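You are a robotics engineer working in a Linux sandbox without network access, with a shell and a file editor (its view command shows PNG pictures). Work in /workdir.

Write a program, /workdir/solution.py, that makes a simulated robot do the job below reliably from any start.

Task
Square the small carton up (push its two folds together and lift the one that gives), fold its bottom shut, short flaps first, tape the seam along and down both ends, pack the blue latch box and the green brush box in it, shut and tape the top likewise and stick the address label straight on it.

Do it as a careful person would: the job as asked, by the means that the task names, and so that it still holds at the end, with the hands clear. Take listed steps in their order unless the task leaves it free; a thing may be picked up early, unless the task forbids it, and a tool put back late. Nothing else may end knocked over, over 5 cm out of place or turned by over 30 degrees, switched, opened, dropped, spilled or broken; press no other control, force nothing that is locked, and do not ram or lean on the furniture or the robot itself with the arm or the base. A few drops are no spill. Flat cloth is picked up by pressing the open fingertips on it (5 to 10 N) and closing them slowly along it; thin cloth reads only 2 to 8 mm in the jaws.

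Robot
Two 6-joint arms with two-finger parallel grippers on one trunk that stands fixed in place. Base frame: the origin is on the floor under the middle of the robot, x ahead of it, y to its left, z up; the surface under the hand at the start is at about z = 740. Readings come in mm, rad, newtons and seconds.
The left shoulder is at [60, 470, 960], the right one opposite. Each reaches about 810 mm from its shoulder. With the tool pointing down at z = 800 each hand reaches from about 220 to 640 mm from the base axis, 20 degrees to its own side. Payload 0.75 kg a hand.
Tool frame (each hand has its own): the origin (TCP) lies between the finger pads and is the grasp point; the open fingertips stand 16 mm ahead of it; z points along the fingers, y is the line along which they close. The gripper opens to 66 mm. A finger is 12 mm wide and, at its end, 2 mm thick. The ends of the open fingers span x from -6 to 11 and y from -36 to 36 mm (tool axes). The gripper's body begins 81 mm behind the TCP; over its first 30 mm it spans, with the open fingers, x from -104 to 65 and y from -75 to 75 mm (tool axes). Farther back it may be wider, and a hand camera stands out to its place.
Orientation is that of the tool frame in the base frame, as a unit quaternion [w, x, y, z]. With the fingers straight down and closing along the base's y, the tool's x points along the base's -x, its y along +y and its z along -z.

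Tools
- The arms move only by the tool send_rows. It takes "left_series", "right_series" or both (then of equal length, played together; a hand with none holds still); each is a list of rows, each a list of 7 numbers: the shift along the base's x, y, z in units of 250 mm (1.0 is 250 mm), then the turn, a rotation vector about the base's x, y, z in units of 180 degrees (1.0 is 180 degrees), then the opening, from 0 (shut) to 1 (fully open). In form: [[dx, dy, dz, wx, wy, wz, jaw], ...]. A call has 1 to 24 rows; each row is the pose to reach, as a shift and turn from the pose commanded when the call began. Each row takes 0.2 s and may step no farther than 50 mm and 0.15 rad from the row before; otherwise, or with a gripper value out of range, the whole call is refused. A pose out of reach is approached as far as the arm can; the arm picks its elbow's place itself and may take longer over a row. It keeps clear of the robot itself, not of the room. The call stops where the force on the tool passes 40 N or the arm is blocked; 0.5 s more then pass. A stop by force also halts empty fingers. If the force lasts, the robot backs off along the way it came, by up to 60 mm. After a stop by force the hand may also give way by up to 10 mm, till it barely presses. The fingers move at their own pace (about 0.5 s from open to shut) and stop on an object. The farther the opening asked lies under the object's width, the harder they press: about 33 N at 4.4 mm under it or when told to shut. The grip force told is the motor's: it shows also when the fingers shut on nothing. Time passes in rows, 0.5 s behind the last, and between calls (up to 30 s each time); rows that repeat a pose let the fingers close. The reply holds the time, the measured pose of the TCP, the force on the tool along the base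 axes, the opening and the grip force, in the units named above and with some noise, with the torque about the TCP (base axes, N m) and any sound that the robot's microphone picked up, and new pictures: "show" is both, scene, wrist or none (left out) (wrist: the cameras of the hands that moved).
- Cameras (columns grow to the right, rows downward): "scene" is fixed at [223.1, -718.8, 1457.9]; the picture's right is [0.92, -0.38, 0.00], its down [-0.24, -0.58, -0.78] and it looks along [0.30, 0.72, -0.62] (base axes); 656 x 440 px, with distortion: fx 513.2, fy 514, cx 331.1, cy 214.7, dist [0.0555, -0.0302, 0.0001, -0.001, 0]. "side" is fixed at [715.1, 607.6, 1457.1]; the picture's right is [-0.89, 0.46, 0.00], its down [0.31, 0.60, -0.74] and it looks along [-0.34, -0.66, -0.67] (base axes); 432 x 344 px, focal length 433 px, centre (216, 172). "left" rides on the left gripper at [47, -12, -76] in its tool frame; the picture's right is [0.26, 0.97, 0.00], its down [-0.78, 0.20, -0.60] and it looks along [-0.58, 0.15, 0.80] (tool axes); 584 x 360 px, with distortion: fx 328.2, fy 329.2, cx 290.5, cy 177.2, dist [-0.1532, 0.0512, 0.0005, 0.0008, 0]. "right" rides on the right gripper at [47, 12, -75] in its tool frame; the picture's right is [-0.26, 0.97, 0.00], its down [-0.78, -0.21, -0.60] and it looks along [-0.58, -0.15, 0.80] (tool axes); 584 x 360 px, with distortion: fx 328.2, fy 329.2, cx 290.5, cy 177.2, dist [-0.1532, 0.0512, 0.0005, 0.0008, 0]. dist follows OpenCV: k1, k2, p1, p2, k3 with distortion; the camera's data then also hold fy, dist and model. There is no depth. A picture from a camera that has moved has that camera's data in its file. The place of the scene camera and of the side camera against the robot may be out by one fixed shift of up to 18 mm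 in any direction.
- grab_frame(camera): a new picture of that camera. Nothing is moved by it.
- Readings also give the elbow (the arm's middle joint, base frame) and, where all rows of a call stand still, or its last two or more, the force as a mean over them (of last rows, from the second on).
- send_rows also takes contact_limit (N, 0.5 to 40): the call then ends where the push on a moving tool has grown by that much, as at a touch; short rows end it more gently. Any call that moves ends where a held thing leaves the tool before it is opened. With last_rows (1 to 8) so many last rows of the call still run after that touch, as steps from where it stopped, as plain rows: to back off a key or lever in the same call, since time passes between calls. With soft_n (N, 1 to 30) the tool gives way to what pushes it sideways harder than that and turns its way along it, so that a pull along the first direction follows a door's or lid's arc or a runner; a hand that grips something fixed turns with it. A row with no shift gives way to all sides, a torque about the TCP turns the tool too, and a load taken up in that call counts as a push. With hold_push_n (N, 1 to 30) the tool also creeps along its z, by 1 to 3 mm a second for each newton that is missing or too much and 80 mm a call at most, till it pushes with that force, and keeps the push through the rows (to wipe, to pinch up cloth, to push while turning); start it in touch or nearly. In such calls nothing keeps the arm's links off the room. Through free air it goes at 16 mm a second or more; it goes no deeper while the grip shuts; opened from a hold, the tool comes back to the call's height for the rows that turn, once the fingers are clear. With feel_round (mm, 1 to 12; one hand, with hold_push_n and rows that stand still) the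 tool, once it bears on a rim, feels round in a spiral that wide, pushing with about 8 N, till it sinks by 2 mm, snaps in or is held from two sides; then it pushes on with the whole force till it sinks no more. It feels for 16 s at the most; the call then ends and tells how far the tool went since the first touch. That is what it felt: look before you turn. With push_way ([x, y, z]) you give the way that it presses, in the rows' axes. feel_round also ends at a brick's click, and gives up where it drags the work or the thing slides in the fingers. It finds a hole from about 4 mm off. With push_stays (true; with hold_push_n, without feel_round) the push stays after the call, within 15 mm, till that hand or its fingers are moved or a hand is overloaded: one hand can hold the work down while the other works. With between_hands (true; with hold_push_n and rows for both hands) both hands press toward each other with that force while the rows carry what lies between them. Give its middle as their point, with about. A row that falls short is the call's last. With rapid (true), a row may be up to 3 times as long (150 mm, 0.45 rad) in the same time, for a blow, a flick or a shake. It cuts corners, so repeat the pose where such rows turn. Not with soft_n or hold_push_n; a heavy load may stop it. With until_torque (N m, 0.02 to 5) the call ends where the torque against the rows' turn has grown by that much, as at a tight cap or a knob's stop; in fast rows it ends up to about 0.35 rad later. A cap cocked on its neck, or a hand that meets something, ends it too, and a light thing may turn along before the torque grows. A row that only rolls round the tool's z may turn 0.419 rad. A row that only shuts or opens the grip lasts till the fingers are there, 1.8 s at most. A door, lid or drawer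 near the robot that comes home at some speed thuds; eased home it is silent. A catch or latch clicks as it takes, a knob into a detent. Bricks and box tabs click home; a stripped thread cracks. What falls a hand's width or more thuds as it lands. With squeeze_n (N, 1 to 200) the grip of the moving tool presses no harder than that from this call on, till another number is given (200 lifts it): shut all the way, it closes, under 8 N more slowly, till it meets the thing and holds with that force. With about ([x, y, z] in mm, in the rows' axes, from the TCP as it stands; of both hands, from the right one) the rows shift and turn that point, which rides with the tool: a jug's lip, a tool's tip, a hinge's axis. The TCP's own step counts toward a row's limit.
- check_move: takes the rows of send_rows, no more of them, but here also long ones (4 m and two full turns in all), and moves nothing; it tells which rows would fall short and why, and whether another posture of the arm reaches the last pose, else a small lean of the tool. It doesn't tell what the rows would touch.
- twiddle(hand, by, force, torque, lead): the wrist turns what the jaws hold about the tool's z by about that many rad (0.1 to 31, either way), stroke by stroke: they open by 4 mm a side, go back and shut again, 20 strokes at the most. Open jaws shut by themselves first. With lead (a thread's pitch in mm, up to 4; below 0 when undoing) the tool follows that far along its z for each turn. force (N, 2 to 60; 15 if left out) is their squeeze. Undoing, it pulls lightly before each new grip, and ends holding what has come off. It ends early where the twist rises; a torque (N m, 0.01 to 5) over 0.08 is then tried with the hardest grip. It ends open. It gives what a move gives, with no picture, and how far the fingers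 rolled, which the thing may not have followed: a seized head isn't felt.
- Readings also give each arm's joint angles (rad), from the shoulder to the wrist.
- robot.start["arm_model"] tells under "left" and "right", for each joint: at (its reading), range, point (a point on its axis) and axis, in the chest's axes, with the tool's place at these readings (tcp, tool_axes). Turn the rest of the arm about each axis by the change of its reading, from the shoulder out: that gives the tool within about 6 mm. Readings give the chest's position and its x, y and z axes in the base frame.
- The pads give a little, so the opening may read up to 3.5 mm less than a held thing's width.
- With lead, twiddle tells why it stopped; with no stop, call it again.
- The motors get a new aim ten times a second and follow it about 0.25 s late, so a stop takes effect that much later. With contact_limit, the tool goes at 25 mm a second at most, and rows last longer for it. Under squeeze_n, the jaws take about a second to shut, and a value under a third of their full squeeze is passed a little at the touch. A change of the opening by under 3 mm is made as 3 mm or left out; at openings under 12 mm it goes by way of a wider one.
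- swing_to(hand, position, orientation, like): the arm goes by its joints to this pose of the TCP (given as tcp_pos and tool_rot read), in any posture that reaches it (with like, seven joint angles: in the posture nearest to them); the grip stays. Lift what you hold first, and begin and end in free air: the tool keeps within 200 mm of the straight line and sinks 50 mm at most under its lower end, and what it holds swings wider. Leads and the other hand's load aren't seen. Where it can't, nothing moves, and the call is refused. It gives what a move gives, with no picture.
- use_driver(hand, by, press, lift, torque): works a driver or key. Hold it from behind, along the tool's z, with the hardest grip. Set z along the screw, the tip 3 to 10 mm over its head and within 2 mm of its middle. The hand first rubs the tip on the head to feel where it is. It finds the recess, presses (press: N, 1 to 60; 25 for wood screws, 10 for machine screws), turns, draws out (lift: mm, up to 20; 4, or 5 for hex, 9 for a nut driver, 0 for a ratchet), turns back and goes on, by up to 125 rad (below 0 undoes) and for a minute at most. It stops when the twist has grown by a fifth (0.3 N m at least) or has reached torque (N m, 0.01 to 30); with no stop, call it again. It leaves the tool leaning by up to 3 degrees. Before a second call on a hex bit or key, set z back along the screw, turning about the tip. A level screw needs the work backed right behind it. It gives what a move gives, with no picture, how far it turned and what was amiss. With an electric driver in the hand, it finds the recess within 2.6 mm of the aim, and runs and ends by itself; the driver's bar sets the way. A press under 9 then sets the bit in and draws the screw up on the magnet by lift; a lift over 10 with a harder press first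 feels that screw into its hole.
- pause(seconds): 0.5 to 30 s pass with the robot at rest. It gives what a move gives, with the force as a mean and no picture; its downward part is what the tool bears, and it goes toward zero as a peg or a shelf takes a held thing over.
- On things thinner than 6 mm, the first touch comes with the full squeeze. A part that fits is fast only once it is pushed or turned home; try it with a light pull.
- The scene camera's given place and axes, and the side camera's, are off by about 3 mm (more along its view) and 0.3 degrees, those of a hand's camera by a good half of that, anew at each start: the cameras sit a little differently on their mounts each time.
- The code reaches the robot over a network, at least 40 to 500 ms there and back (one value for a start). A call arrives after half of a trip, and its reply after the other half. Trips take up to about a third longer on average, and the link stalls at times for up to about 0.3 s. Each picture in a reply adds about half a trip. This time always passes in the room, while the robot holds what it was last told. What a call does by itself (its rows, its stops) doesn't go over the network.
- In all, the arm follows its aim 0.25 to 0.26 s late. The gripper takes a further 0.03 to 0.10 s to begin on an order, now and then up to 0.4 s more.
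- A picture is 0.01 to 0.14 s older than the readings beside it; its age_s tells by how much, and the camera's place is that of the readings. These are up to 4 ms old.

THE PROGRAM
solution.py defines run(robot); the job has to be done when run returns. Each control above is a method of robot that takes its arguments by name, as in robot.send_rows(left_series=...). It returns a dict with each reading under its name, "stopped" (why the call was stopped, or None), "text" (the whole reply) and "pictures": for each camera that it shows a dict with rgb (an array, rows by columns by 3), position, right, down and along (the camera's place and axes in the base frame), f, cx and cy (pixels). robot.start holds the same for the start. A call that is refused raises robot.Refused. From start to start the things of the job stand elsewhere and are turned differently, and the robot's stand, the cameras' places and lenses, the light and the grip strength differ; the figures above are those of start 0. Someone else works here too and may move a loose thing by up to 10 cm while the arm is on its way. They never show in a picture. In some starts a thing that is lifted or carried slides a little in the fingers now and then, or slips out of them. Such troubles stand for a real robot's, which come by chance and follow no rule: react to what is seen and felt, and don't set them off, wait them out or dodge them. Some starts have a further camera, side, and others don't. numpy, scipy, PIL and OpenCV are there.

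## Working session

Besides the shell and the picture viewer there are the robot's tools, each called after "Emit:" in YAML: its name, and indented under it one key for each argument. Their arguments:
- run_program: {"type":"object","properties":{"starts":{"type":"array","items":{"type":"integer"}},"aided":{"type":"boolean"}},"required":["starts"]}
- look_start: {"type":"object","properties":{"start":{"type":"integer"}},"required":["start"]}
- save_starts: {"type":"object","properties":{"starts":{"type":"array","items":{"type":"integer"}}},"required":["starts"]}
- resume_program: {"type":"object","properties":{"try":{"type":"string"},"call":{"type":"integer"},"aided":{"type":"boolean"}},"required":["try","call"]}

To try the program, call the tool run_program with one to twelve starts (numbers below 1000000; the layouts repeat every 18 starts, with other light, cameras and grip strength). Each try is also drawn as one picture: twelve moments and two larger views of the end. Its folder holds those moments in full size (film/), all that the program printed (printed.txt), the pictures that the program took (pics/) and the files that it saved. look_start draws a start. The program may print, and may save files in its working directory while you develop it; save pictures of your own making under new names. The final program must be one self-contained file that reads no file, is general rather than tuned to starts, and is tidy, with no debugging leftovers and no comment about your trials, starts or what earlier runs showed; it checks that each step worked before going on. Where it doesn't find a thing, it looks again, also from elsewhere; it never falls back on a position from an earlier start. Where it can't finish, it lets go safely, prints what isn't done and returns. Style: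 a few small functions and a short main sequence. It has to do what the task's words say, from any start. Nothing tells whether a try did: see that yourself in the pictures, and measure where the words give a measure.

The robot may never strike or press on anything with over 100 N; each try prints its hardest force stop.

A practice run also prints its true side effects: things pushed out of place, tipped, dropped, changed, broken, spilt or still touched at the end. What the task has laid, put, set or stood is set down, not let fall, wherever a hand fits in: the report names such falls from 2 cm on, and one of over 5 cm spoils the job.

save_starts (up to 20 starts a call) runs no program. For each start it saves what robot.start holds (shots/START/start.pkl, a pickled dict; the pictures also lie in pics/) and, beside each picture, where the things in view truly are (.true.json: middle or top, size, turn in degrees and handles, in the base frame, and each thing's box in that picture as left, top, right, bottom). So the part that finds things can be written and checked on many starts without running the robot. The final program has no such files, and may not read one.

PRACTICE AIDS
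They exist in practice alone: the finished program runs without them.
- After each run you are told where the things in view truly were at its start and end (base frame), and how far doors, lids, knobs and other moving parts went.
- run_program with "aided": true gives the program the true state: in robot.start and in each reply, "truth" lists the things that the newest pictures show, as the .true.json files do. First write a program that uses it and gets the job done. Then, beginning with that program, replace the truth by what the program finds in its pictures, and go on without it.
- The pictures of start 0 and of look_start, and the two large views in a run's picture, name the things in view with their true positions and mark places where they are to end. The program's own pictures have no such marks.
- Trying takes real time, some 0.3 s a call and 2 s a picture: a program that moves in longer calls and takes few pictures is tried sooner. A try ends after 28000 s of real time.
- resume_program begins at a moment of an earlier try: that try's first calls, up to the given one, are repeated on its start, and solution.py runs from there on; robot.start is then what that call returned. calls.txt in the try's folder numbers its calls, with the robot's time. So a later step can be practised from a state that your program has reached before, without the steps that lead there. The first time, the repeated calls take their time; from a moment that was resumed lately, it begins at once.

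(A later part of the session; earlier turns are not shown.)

```bash
cd /workdir; grep -H FAILED runs/055_start*/log.txt | cut -c1-220; ls runs/055_start55; cat dev/x_gun.py; cat dev/lg.sh
```

```text
runs/055_start55/log.txt:FAILED square the carton up : the carton does not stay square
runs/055_start55/log.txt:FAILED square the carton up : an arm is blocked
runs/055_start55/log.txt:FAILED pack the green box : the green box is not in the fingers
runs/055_start55/log.txt:FAILED tape the top : the tape gun does not sit in the hand as it should
runs/055_start55/log.txt:FAILED tape the top : the tape gun does not sit in the hand as it should
runs/055_start55/log.txt:FAILED tape the top : the tape gun does not sit in the hand as it should
runs/055_start56/log.txt:FAILED tape the bottom : the tape gun does not sit in the hand as it should
runs/055_start56/log.txt:FAILED tape the bottom : the tape gun does not sit in the hand as it should
runs/055_start56/log.txt:FAILED tape the bottom : the tape gun does not sit in the hand as it should
runs/055_start57/log.txt:FAILED tape the bottom : the tape gun does not sit in the hand as it should
runs/055_start57/log.txt:FAILED tape the bottom : the tape gun does not sit in the hand as it should
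runs/055_start57/log.txt:FAILED tape the bottom : the tape gun does not sit in the hand as it should
runs/055_start60/log.txt:FAILED make room : the green box is not in the fingers
runs/055_start60/log.txt:FAILED tape the bottom : the tape gun does not sit in the hand as it should
runs/055_start60/log.txt:FAILED tape the bottom : the tape gun does not sit in the hand as it should
runs/055_start60/log.txt:FAILED tape the bottom : the tape gun does not sit in the hand as it should
runs/055_start61/log.txt:FAILED tape the bottom : the tape gun does not sit in the hand as it should
runs/055_start61/log.txt:FAILED tape the bottom : the tape gun does not sit in the hand as it should
runs/055_start61/log.txt:FAILED tape the bottom : the tape gun does not sit in the hand as it should
runs/055_start63/log.txt:FAILED tape the top : the tape gun does not sit in the hand as it should
runs/055_start63/log.txt:FAILED tape the top : the tape gun does not sit in the hand as it should
runs/055_start63/log.txt:FAILED tape the top : the tape gun does not sit in the hand as it should
runs/055_start64/log.txt:FAILED find the things : the tape gun is not to be seen as it should be
runs/055_start64/log.txt:FAILED tape the bottom : the tape gun does not sit in the hand as it should
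runs/055_start64/log.txt:FAILED tape the bottom : the tape gun does not sit in the hand as it should
runs/055_start64/log.txt:FAILED tape the bottom : the tape gun does not sit in the hand as it should
runs/055_start68/log.txt:FAILED tape the bottom : the tape gun does not sit in the hand as it should
runs/055_start68/log.txt:FAILED tape the bottom : the tape gun does not sit in the hand as it should
runs/055_start68/log.txt:FAILED tape the bottom : the tape gun does not sit in the hand as it should
calls.pkl
calls.txt
film
film.png
log.txt
mark_1.pkl
mark_10.pkl
mark_11.pkl
mark_12.pkl
mark_13.pkl
mark_2.pkl
mark_3.pkl
mark_4.pkl
mark_5.pkl
mark_6.pkl
mark_7.pkl
mark_8.pkl
mark_9.pkl
pics
printed.txt
solution.py
_hold_gun = hold_gun
def hold_gun(b, grip):
    _hold_gun(b, grip)
    if grip is not GRIP and not DRY: log('   GAUGE tcp', grip[0], 'rot', -np.degrees(rotvec(grip[1] @ GRIP[1].T)))
# lg.sh run start from_mark to_mark [regex]
awk -v a="$3" -v b="$4" 'BEGIN{on=(a==0)} /^== mark/{on=($3>=a && $3<b)} on' /workdir/runs/$(printf %03d $1)_start$2/log.txt | grep -v " t \(look\|calibration_views\|sweep\|survey\|let_go\)" | grep -E "${5:-.}" | sed 's/ t\[[^]]*\]//; s/ b\[0 [0?] [0?] [0?]\]//; s/ z-1$//; s/ z\[-\?0\.[01][0-9]\?, \(1.0\|0.99\), -\?0.0\]//; s/, / /g; s/'"'"'//g' | cut -c1-${W:-170}
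```

```bash
cd /workdir; cat src/e_job.py
```

```text
# ---------------------------------------------------------------- the boxes

def take_box(b, kind):
    """Lifts a box with the left hand; gives it headed as it is held, and the hand's lean."""
    def hover(box):
        pose = box_pose(*plan_grip(b, box), 75)
        return moved(pose, 25 * pose[1][:, 0])

    if b.tries:
        locate(b, ['left'], b.found[kind.name])
    check(b.found[CARTON].kind is LYING or b.things[CARTON].distance(b.found[kind.name].centre) > 0, f'the {kind.name} is out of reach')
    box, lean = plan_grip(b, approach(b, 'left', b.found[kind.name], hover))
    b.move({'left': box_pose(box, lean, 35)}, 20)
    b.trim('left')
    b.move({'left': box_pose(box, lean)}, 12)
    check(2 * box.half[2] - 6 < b.grip('left', 0) < 2 * box.half[1] + 3, f'the {kind.name} is not in the fingers')
    note(b, box)
    b.take_up('left', kind.name)
    b.shift({'left': 60 * Z}, 15)
    return box, lean


def set_box(b, lean, height, spot, cant=0.):
    """Lowers the box from a height onto a spot, lets go of it and comes up again."""
    def over(up):
        return {'left': box_pose(spot, lean, up, cant)}

    arm = b.left
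    b.travel(over(height))
    b.move(over(0.6 * height))
    b.trim('left')
    b.move(over(12), 15)
    b.move(over(-1), 4)
    check(arm.gap > 2 * spot.half[2] - 6 and arm.miss[2] < 20, f'the {spot.kind.name} has not got to its place')
    b.release('left', (arm.gap + 7) / SPAN)
    b.move(over(25), 8)
    b.move(over(height), 20)
    note(b, spot)


def park(b, box, lean):
    set_box(b, lean, 70, plan_parking(b, box, lean))


def make_room(b):
    """Chooses where to work, and moves the boxes out of the way."""
    b.work, b.packing = plan_work(b)
    traffic = traffic_of(b)
    for kind in sorted(SEATS, key=lambda kind: -b.found[kind.name].centre[1]):
        if min(parking_margins(b, *plan_grip(b, b.found[kind.name]), traffic)) < 12:
            park(b, *take_box(b, kind))
    b.home('left')


def packed(b, kind):
    """Looks into the carton; gives the box if it lies there."""
    carton, colour = b.found[CARTON], kind.colours.split('/')[0]
    inside = kind._replace(colours=colour + ' table white/tan orange', shape=lambda: kind.shape() + 2 * BOARD * Z)
    spot = seat(carton, kind)[0]
    views = look(b, ['left'], spot.centre, 330)
    box, seen = recognise(views, made(inside, spot.place))
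    if seen and agreement(views, colour + '/tan', solids_of(box))[0] > 0.6 and carton.distance(box.points()) < 0:
        return box
    return None


def centre_box(b, box, kind):
    """Slides a packed box along the floor to the middle, out of the way of the short flaps."""
    def over(along, up):
        return {'left': box_pose(spot.block((along, aside, 0), spot.half), LEAN, up, cant)}

    spot, cant = seat(b.found[CARTON], kind)
    off, aside = np.clip(spot.local(box.centre)[:2], (-20, -4), (20, 4))
    jaw = (2 * spot.half[1] + 12) / SPAN
    b.travel(over(off / 2, 185), {'left': jaw})
    b.move(over(off / 2, 110))
    b.trim('left')
    b.move(over(off / 2, 2), 12)
    b.grip('left', 0)
    b.move(over(-off / 2, 2), 3)
    b.grip('left', jaw)
    b.move(over(-off / 2, 185), 15)


def pack(b, kind):
    carton = b.found[CARTON]
    b.home('right')
    if not (b.tries and packed(b, kind)):
        box, lean = take_box(b, kind)
        if lean != LEAN:
            park(b, box, lean)
            box, lean = take_box(b, kind)
        set_box(b, lean, 185, *seat(carton, kind))
    for _ in range(3):
        box = packed(b, kind)
        check(box, f'the {kind.name} does not lie in the carton')
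        if np.abs(carton.local(box.points())[:, 0]).max() < 54:
            break
        centre_box(b, box, kind)
    b.things.pop(kind.name, None)


# ---------------------------------------------------------------- squaring the carton up

def drag(b):
    """Slides and turns the flat carton under the right fingertips to where both hands can work on it."""
    for enough in (12, 10, 8, 6, 3, 0):
        carton = locate(b, ['right'], b.found[CARTON])
        margin = min(squaring_margins(b, carton))
        if carton.angles[0] > 8 or margin > enough:
            return carton
        goal, reachable = plan_squaring(b, carton)
        if margin > reachable - 16 + enough:
            return carton
        R, lag = tilt(bearing(carton.centre - SHOULDER['right']), 0), 9 * unit(goal.at(75) - carton.at(75, 0, 0.1))
        b.travel({'right': tip(carton.at(75, 0, 50), R)})
        b.move({'right': tip(carton.at(75, 0, 9), R)}, 8, push={'right': -9 * Z})
        b.move({'right': tip(goal.at(75, 0, 9) + lag * (1, 1, 0), rot(Z, goal.heading - carton.heading) @ R)}, 8)
        b.shift({'right': 40 * Z}, 10, push={'right': 0 * Z})
        note(b, goal)
    raise Failed('the carton does not slide to where the hands can square it up')


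def keep_level(b, level, finger=FOLD_FINGER, within=0.7):
    for _ in range(3):
        off = level - b.right.where(finger)[2]
        if abs(off) > within:
            b.shift({'right': 0.9 * off * Z}, 5)


def raise_fold(b, carton, higher):
    """Pushes the two folds together and lifts the one that gives, until the walls stand. False if it does not give."""
    def both(angle, out=0., up=0., left=0.):
        return {'left': stop_pose(carton, out, left), 'right': fold_pose(carton, angle, out, up)}

    def pushing(force, down=4):
        return {'left': force * carton.along - down * Z, 'right': -force * carton.along}

    start = carton.angles[0] if carton.angles[0] > 8 else 2
    b.travel(both(start, 14, 70, 80), {'left': 0, 'right': 1})
    b.move(both(start, 12, 8, 15))
    b.trim(*HANDS)
    if start == 2:
        b.move(both(0, 12, -BOARD), 5, push={'left': -4 * Z, 'right': -8 * Z})
        level = b.right.where(FOLD_FINGER)[2] + 8.7 + higher
        b.move(both(2, 6, level - TABLE - 8.7), 5, push=pushing(0))
        keep_level(b, level)
        b.shift({h: 6 * SIDE[h] * carton.along for h in HANDS}, 4, push=pushing(8))
        keep_level(b, level)
        b.shift({h: 0 * Z for h in HANDS}, push=pushing(20))
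        keep_level(b, level)
        b.move(both(13), 4)
    else:
        b.move(both(start, 12, -8), 8)
        b.move(both(start, 0, -8), 4, push=pushing(4))
    for angle in range(30, 91, 15):
        if angle > start + 5:
            b.move(both(angle, 0, -4), 8, push=pushing(6))
        if angle == 45 and np.linalg.norm(b.right.where(FOLD_FINGER) - b.left.where()) > 362:
            b.move(both(2, 2, 0), 8, push=pushing(4))
            b.move(both(2, 20, 30, 30), push=pushing(0, 0))
            return False
    return True


def bend_walls(b, carton):
    """Pushes the walls past square and holds them down there, so that they spring back to square."""
    b.move({'right': fold_pose(carton, 90, 0, -4, 10)}, 8, push={'right': -14 * Z - 2 * carton.along})
    b.shift({'left': 40 * Z - 30 * carton.along}, push={'left': 0 * Z})
    note(b, bent(carton, 90))
    b.home('left')
    b.move({'right': [fold_pose(carton, angle, lean=8) for angle in (100, 110, 120)]}, 8, push={'right': -10 * Z})
    b.move({'right': bend_pose(carton, 122, -33)}, 4, push={'right': -12 * Z})
    low = bend_pose(carton, 135, -40)
    b.move({'right': low}, 5, push={'right': -8 * Z})
    keep_level(b, (low[0] + low[1] @ TOP_FINGER)[2], TOP_FINGER, 2)
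    b.wait(6)
    b.move({'right': [bend_pose(carton, *p) for p in ((120, -25), (105, 0), (90, 20, 20))]}, 6, push={'right': 0 * Z})
    b.shift({'right': 45 * Z})


def square_up(b):
    for higher in (0, 2, -2, 4, -3.5, 1, 0):
        carton = drag(b)
        if raise_fold(b, carton, higher):
            bend_walls(b, carton)
            check(abs(locate(b, HANDS, bent(carton, 90)).angles[0] - 90) < 12, 'the carton does not stay square')
            return
        b.home('left')
    raise Failed('neither fold of the carton gives')


def stand_up(b):
    """Takes the lying carton by a bottom flap and stands it on its top flaps."""
    carton = b.found[CARTON]
    if carton.kind is LYING:
        b.home('left')
        b.travel({'right': pinch_pose(carton, 100, 12)}, {'right': 1})
        b.trim('right')
        b.move({'right': [pinch_pose(carton, 8, 12), pinch_pose(carton)]}, 15)
        check(1 < b.grip('right', 0) < 6, 'the flap is not in the fingers')
        b.take_up('right', CARTON)
        lifted = moved(pinch_pose(carton), 50 * Z)
        high = vec(max(380, lifted[0][0] - 40), -160, 1035)
        b.move({'right': [lifted] + [(high, rot(-carton.along, pitch) @ lifted[1]) for pitch in (45, 90)]
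                + [hang_pose(b.work, up) for up in (110, 20)]}, 15)
        b.trim('right')
        b.move({'right': hang_pose(b.work, -1)}, 6)
        b.release('right', 0.6)
        note(b, bent(b.work, 90, 0, 0, 0, 0))
        b.shift({'right': 120 * Z})
    locate(b, HANDS, b.found[CARTON])


# ---------------------------------------------------------------- the flaps

def splay(b, place):
    """Pinches both long flaps, carries the carton to a place by them and bends them outward, out of the way."""
    def both(carton, *way):
        return {h: [splay_pose(carton, h, *p) for p in way] for h in HANDS}

    carton = b.found[CARTON]
    b.travel({h: splay_pose(carton, h, 0, 52) for h in HANDS}, {h: 0.9 for h in HANDS})
    b.trim(*HANDS)
    b.move(both(carton, (0, 0)), 15)
    b.move(both(carton, (0, 0), (0, 0), (0, 0)), jaws={h: 0 for h in HANDS})
    check(all(1 < arm.gap < 6 for arm in b.arm.values()), 'the long flaps are not in the fingers')
    b.move(both(carton, (0, 8)), 12)
    b.move(both(place, (0, 8), (0, 0)), 12)
    note(b, made(carton.kind, place.place, [90, -40, 0, -40, 0]))
    b.move(both(place, *((bend, 0) for bend in (15, 30, 45, 60, SPLAY))), 12)
    b.wait(1)
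    b.move(both(place, (60, 0), (42, 0)), 12)
    b.move(both(place, (42, 0), (42, 0)), jaws={h: 0.5 for h in HANDS})
    b.move(both(place, (42, 50), (15, 90)))
    carton = locate(b, HANDS, b.found[CARTON])
    check(max(carton.angles[[1, 3]]) < -22, 'the long flaps do not stay out')


def crease(b, carton, hand, skew=0.):
    """Pushes a short flap in and squeezes it against its wall, so that it stays in; the other hand keeps the carton square."""
    def push(speed, *points):
        b.move({hand: [crease_pose(carton, hand, *p) for p in points]}, speed, push={hand: -3.5 * Z})
        return b.arm[hand].miss[2] < 11

    b.move({hand: crease_pose(carton, hand, -22, 55)}, 20)
    push(10, (0, 55), (25, 48), (42, 28))
    for more in (1, 4, -3, 7):
        if b.left.jaw == 0:
            b.move({'left': hold_pose(carton, 0, -more * np.sign(skew))}, 3)
        if push(8, (46, 0), (44, -18)):
            break
        push(10, (42, 28))
    else:
        raise Failed('a short flap does not go in')
    check(push(10, (42, -26), (36, -37)) and b.grip(hand, 17 / SPAN) < 26, 'a short flap does not fold down')
    b.wait(2)
    b.move({hand: crease_pose(carton, hand, 59, -18)}, 6, {hand: 1}, {hand: 0 * Z})


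def fold_short_flaps(b, place):
    """Slides the carton to a place by one short flap, and folds first the other and then that one."""
    carton = b.found[CARTON]
    skew = carton.angles[0] - 90
    b.travel({'left': hold_pose(carton, 60, skew)}, {'left': 1})
    b.trim('left')
    b.move({'left': hold_pose(carton, 0, skew)}, 20)
    check(1 < b.grip('left', 0) < 6, 'the short flap is not in the fingers')
    b.move({'left': hold_pose(place, 0, skew)}, 8)
    carton = note(b, carton.to(place.place))
    b.travel({'right': crease_pose(carton, 'right', -22, 95)}, {'right': 1})
    crease(b, carton, 'right', skew)
    b.grip('left', 1)
    b.move({'left': [hold_pose(carton, 50), crease_pose(carton, 'left', -22, 95)]})
    crease(b, carton, 'left')
    b.move({h: [crease_pose(carton, h, *p) for p in ((52, 10), (25, 95))] for h in HANDS}, 15)


def fold_long_flaps(b):
    def both(*way):
        return {h: [push_pose(carton, h, *p) for p in way] for h in HANDS}

    carton = locate(b, HANDS, bent(b.found[CARTON], 90, -40, 92, -40, 92))
    b.travel({h: moved(push_pose(carton, h, -65, 70), 90 * Z + 30 * SIDE[h] * carton.across) for h in HANDS}, {h: 0 for h in HANDS})
    b.trim(*HANDS)
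    b.move(both((-68, 95), (-62, 60)), 20)
    b.move(both(*((bend, 55) for bend in range(-45, 46, 15))), 12)
    b.move(both(*((bend, 50) for bend in (60, 75, 90, 100))), 10)
    b.wait(1)
    b.move(both((60, 50), (35, 55), (10, 120)), 15)
    carton = locate(b, HANDS, bent(carton, 90, 52, 92, 52, 92))
    check(min(carton.angles[[1, 3]]) > 25, 'the long flaps do not fold in')


def shut(b):
    """Folds the short flaps in, then the long ones."""
    work = b.work if b.found[CARTON].kind is INVERTED else upright(b.work)
    fold_short_flaps(b, work)
    fold_long_flaps(b)


# ---------------------------------------------------------------- the tape

def take_gun(b):
    """Lifts the gun in an easy grip, so that it swings down until its handle bears on the hand, and then grips hard."""
    if GUN.name in b.fallen:
        locate(b, ['right'], b.found[GUN.name])
    arm, gun = b.right, approach(b, 'right', b.found[GUN.name], lambda gun: rest_pose(gun, 140, 90))
    b.move({'right': rest_pose(gun, 55)}, 25)
    b.trim('right')
    b.move({'right': rest_pose(gun)}, 10)
    b.grip('right', 0, squeeze_n=14)
    check(17 < b.grip('right', 0) < 27, 'the tape gun is not in the fingers')
    b.take_up('right', GUN.name)
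    b.found[GUN.name] = b.fallen.pop(GUN.name, gun)
    arm.origin = rest_pose(b.found[GUN.name])
    hold_gun(b, GRIP)
    b.move({'right': rest_pose(gun, 180)}, 8)
    b.grip('right', 0, squeeze_n=200)


def hold_gun(b, grip):
    arm, b.grasp = b.right, grip
    arm.load, arm.mass, arm.point = ((points - grip[0]) @ grip[1] for points in (GUN_HULL, GUN_MASS, 0))
    arm.weight = GUN_WEIGHT


def gauge_gun(b, carton):
    """Holds the gun up at the carton's end, and has the left camera see how it sits in the hand."""
    def grip(x):
        return GRIP[0] + x[:3], turn(np.radians(x[3:])) @ GRIP[1]

    def shape(x):
        return p + (solids - grip(x)[0]) @ grip(x)[1] @ R.T

    b.travel({'right': tape_pose(carton, -165, 45, 100)})
    solids, (p, R) = held_gun(), b.right.pose
    for side in (0, -25, 25):
        views = look(b, ['left'], carton.at(-185, 0, TOP + 130), 320, 68, side)
        x = fit(views, HELD_GUN, shape, np.zeros(6), vec(6, 3, 6, 1, 3, 1.5))
        inside, outline = agreement(views, HELD_GUN, shape(x))
        if inside > 0.8 and outline > 250:
            return hold_gun(b, grip(x))
    raise Failed('the tape gun does not sit in the hand as it should')


def put_back(b, hand):
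    """Sets what a hand holds down where it belongs."""
    arm = b.arm[hand]
    name, origin = arm.holds, arm.origin
    b.shift({hand: 40 * Z}, 5, push={hand: 0 * Z})
    b.travel({hand: moved(origin, 175 * Z)})
    b.move({hand: moved(origin, 20 * Z)}, 8)
    arm.weight = 0
    b.move({hand: origin}, 5)
    b.release(hand, 1)
    note(b, b.found[name])
    b.move({hand: moved(origin, -90 * origin[1][:, 2])}, 20)


def tidy_gun(b):
    """If the gun has slipped out of the hand, takes it back to its place."""
    if GUN.name in b.fallen:
        off = locate(b, ['right'], b.found[GUN.name]).points() - b.fallen[GUN.name].points()
        if np.linalg.norm(off, axis=1).max() > 30:
            take_gun(b)
            put_back(b, 'right')
        b.home('right')


def roll(b, carton, way, along=0., down=0., speed=4):
    """Takes the gun's roller through (along, up, pitch), pushing so; gives how far along and up it has got."""
    arm, force = b.right, along * carton.along - down * Z
    b.move({'right': [tape_pose(carton, *p, force, b.grasp) for p in way]}, speed, push={'right': force})
    p, R = arm.pose
    axle = R @ b.grasp[1][2]
    return carton.local(p + turn(GUN_FLEX * (arm.torque @ axle) * axle) @ R @ arm.point)[::2] - (0, TOP)


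def hold_down(b, pose, jaw):
    b.move({'left': moved(pose, 15 * Z)}, 10)
    b.move({'left': pose}, 5, {'left': jaw}, {'left': -16 * Z})
    check(abs(b.left.miss[2]) < 7, 'the long flaps do not lie flat')


def start_tape(b, carton, skew):
    """Sticks the tape's end on the right-hand wall, and draws it up and onto the seam; the roller must lie flat on the wall."""
    for force, twist in ((5, -1), (5, -4), (4, 2), (7, -5)):
        wall = end_of(carton, 'right', skew + twist)
        roll(b, wall, [(-150, -55, 110)], speed=15)
        b.trim('right')
        roll(b, wall, [(-123, -55, 110)], force)
        b.wait(1)
        b.heard = ''
        roll(b, wall, [(-123, -6, 110)], force)
        if 'rip' in b.heard:
            break
        roll(b, wall, [(-150, -8, 110)])
    check('rip' in b.heard, 'the tape does not stick')
    roll(b, carton, [(-122, 10, 105), (-114, 18, 100), (-95, 17, 98)], 2)
    roll(b, carton, [(-85, 12, 98)], 2, 8)
    roll(b, carton, [(-50, 12, 100)], 2, 8, 5)


def draw_tape(b, carton):
    """Draws the tape along the seam and feels its way over the edge; gives how far along and up that edge is."""
    roll(b, carton, [(30, 12, 92)], 0, 8, 10)
    roll(b, carton, [(75, 12, 50)], 0, 7, 10)
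    _, top = roll(b, carton, [(100, 12, 33)], 0, 4.5, 6)
    along, level = 108, 12
    while along < 160:
        drop = top - roll(b, carton, [(along, level, 33)], 0, 4.5)[1]
        if drop > 23:
            return along, top
        along, level = (along + 2, level - 5) if drop > 6 else (along + 5, level)
    raise Failed('the roller does not get over the edge')


def cut_tape(b, carton, along, top):
    """Rolls the tape down the left-hand wall, and tips the gun until its blade bears and the tape is heard to part."""
    along, _ = roll(b, carton, [(along - 3, top - 27, 33)], -6)
    along, _ = roll(b, carton, [(along, top - 50, 33)], -6, 0, 5)
    b.heard = ''
    for down in (42, 33, 49):
        roll(b, carton, [(along, top - down, 35)], -5, 0, 5)
        for pitch in (47, 54, 61, 68):
            roll(b, carton, [(along, top - down, pitch)], -4, 0, 6)
            if 'snap' in b.heard:
                roll(b, carton, [(along + 10, top - down - 4, pitch), (along + 35, top - down, pitch)], speed=5)
                return
    raise Failed('the tape is not cut')


def tape_shows(b, hand, carton):
    """Whether a hand's camera sees tape from the middle of the seam to well down the wall at that hand's end."""
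    def redness(along, down, across):
        pixels = view.project(np.array([carton.at(SIDE[hand] * along, a, TOP - down - d) for a in across for d in (-1, 0, 1)]))
        return np.median(sample(ratio, pixels, 1)) if sample(np.uint8(view.free), pixels).all() else np.nan

    target = carton.at(SIDE[hand] * LONG / 2, 0, 15)
    side = nearest(bearing(-SIDE[hand] * carton.along) - bearing(target - SHOULDER[hand]), 0, 360)
    spots = [(along, 0) for along in range(103, 0, -20)] + [(LONG / 2 + BOARD, down) for down in (15, 28)]
    for view in look(b, [hand], target, 260, 48, 0.75 * side):
        ratio = cv2.blur(np.log(view.rgb[..., 0] / view.rgb[..., 1]), (3, 3))
        if any(redness(*spot, range(-12, 13, 3)) < redness(*spot, np.r_[-55:-35:4, 39:56:4]) + 0.035 for spot in spots):
            return False
    return True


def is_taped(b):
    carton = locate(b, HANDS, b.found[CARTON])
    return min(carton.angles[[1, 3]]) > 80 and all(tape_shows(b, hand, carton) for hand in HANDS)


def tape(b):
    """Tapes the seam along and down both ends, while the left hand holds the flaps down."""
    if b.tries and is_taped(b):
        return
    carton = b.found[CARTON]
    skew = np.clip(carton.angles[0] - 90, -2.5, 2.5)
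    b.home('left')
    take_gun(b)
    gauge_gun(b, carton)
    b.travel({'left': roof_pose(carton, 85)}, {'left': 1})
    b.trim('left')
    hold_down(b, roof_pose(carton), 0.5)
    carton = note(b, bent(carton, 90, 90, 90, 90, 90))
    start_tape(b, carton, skew)
    b.shift({'left': 25 * Z}, 10, push={'left': 0 * Z})
    b.shift({'left': 30 * Z + 50 * carton.along + 40 * carton.across}, 25)
    b.travel({'left': side_pose(carton, 50, 30)}, {'left': 0})
    hold_down(b, side_pose(carton), 0)
    cut_tape(b, end_of(carton, 'left', skew), *draw_tape(b, carton))
    b.shift({'left': 25 * Z}, 10, push={'left': 0 * Z})
    b.shift({'left': 60 * Z + 130 * carton.across + 30 * carton.along}, 30, {'left': 1})
    b.home('left')
    put_back(b, 'right')
    check(is_taped(b), 'the tape does not run along the seam and down both ends')


# ---------------------------------------------------------------- turning the carton over

def turn_over(b):
    """Clamps the carton between two opposite edges, turns it onto its bottom and carries it to where it is packed."""
    def both(*way):
        return {h: [clamp_pose(carton, h, *p) for p in way] for h in HANDS}

    def pressing(force, yaw=0):
        return {h: -SIDE[h] * force * flat(carton.heading - diagonal + yaw) for h in HANDS}

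    carton, diagonal = b.found[CARTON], bearing((LONG / 2 + BOARD, WIDE / 2 + BOARD))
    if carton.kind is INVERTED:
        b.travel({h: clamp_pose(carton, h, 940, 0, 45, 60) for h in HANDS}, {h: 1 for h in HANDS})
        b.move(both((844, 0, 30, 45)), 20)
        b.trim(*HANDS)
        b.move(both((844, 0, 30, 2)), 6, push=pressing(14))
        b.move(both((870, 0, 30, 2)), 8)
        b.move(both((955, 0, 10), (955, 90, 0)), 11)
        b.move(both((955, 180, -10), (835, 180, -35, 2, -10)), 11, push=pressing(14, -10))
        b.move(both((812, 180, -35, 2, -10)), 5)
        b.move(both((814, 180, -35, 12, -10)), 6, push=pressing(0))
        b.move(both((816, 180, -35, 50, -10), (960, 180, -55, 60, -10)))
        carton = made(UPRIGHT, carton.place - (0, 0, 2 * diagonal + 10), [90, 0, 0, 0, 0])
    carton = locate(b, HANDS, carton)
    b.home('left')
    b.travel({'right': carry_pose(carton, 70)}, {'right': 0.8})
    b.move({'right': carry_pose(carton)}, 15)
    check(1 < b.grip('right', 0) < 6, 'the flap is not in the fingers')
    way = [carry_pose(carton.to(place), 12) for place in np.linspace(carton.place, b.packing.place, 4)]
    b.move({'right': way + [carry_pose(b.packing)]}, 15)
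    b.grip('right', 0.6)
    b.shift({'right': 70 * Z})
    locate(b, HANDS, carton.to(b.packing.place))


# ---------------------------------------------------------------- the label

def peel_label(b):
    """Pinches the label's free end and peels it off the feeder; gives the hand that has it."""
    hand, pitch = plan_label(b, b.found[LABEL.name])
    b.home(*HANDS)
    label = approach(b, hand, b.found[LABEL.name], lambda label: peel_pose(label, pitch, -45, 60), 0.7)
    b.move({hand: peel_pose(label, pitch, -30, 0)}, 15)
    b.trim(hand)
    b.move({hand: peel_pose(label, pitch, 0, -3)}, 10)
    b.move({hand: peel_pose(label, pitch, 0, 7)}, 3, {hand: 0.15})
    b.grip(hand, 0)
    b.take_up(hand, LABEL.name)
    b.move({hand: peel_pose(label, pitch, 10, 40)}, 5)
    b.move({hand: peel_pose(label, pitch, 20, 130)}, 8)
    return hand


def stick_label(b):
    """Lays the label lengthwise on a top flap, free end first, and dabs it down with the other hand."""
    def dab(along):
        b.move({other: dab_pose(carton, hand, along, 18)}, 15)
        b.move({other: dab_pose(carton, hand, along)}, 4, push={other: -6 * Z})

    def lift():
        b.shift({other: 22 * Z}, 8, push={other: 0 * Z})

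    carton, hand = b.found[CARTON], peel_label(b)
    other = OTHER[hand]
    b.travel({hand: lay_pose(carton, hand, 40, 120)})
    b.move({hand: lay_pose(carton, hand, 25, 65)}, 12)
    b.trim(hand)
    b.move({hand: [lay_pose(carton, hand, *p) for p in ((25, 50), (32, 35), (37, 20), (39, 7))]}, 5)
    b.travel({other: dab_pose(carton, hand, -35, 70)}, {other: 0})
    b.trim(other)
    for along in (-40, -15):
        dab(along)
        lift()
    dab(0)
    b.move({hand: lay_pose(carton, hand, 39, 9)}, 5)
    b.release(hand, 0.15)
    b.move({hand: [lay_pose(carton, hand, 50, 9), lay_pose(carton, hand, 75, 12)]}, 4)
    b.move({hand: lay_pose(carton, hand, 150, 60)}, 20)
    b.home(hand)
    for along in (25, 48):
        lift()
        dab(along)
    b.shift({other: 60 * Z}, 15, push={other: 0 * Z})
    label = locate(b, [other], made(STUCK, (*carton.at(0, 35 * SIDE[hand])[:2], carton.heading)))
    b.home(other)
    check(abs(label.heading - carton.heading) < 8, 'the label is stuck on askew')


# ---------------------------------------------------------------- the job

def let_go(b):
    """Sets down what the hands hold and takes them clear."""
    for hand, arm in b.arm.items():
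        if not arm.holds:
            b.release(hand, min(1, (arm.gap + 12) / SPAN))
            b.move({hand: moved(arm.goal, 50 * Z - 40 * arm.goal[1][:, 2])}, 15, push={hand: 0 * Z})
            b.home(hand)
    for hand, arm in b.arm.items():
        if arm.holds:
            put_back(b, hand)
            b.home(hand)


JOB = (('find the things', survey),
       ('make room', make_room),
       ('square the carton up', square_up),
       ('stand it on its head', stand_up),
       ('open the bottom out', lambda b: splay(b, b.work)),
       ('fold the bottom shut', shut),
       ('tape the bottom', tape),
       ('put the tape gun back', tidy_gun),
       ('turn the carton over', turn_over),
       ('open the top out', lambda b: splay(b, b.packing)),
       ('pack the blue box', lambda b: pack(b, BLUE)),
       ('pack the green box', lambda b: pack(b, GREEN)),
       ('fold the top shut', shut),
       ('tape the top', tape),
       ('stick the label on', stick_label),
       ('put the tape gun back', tidy_gun))
```

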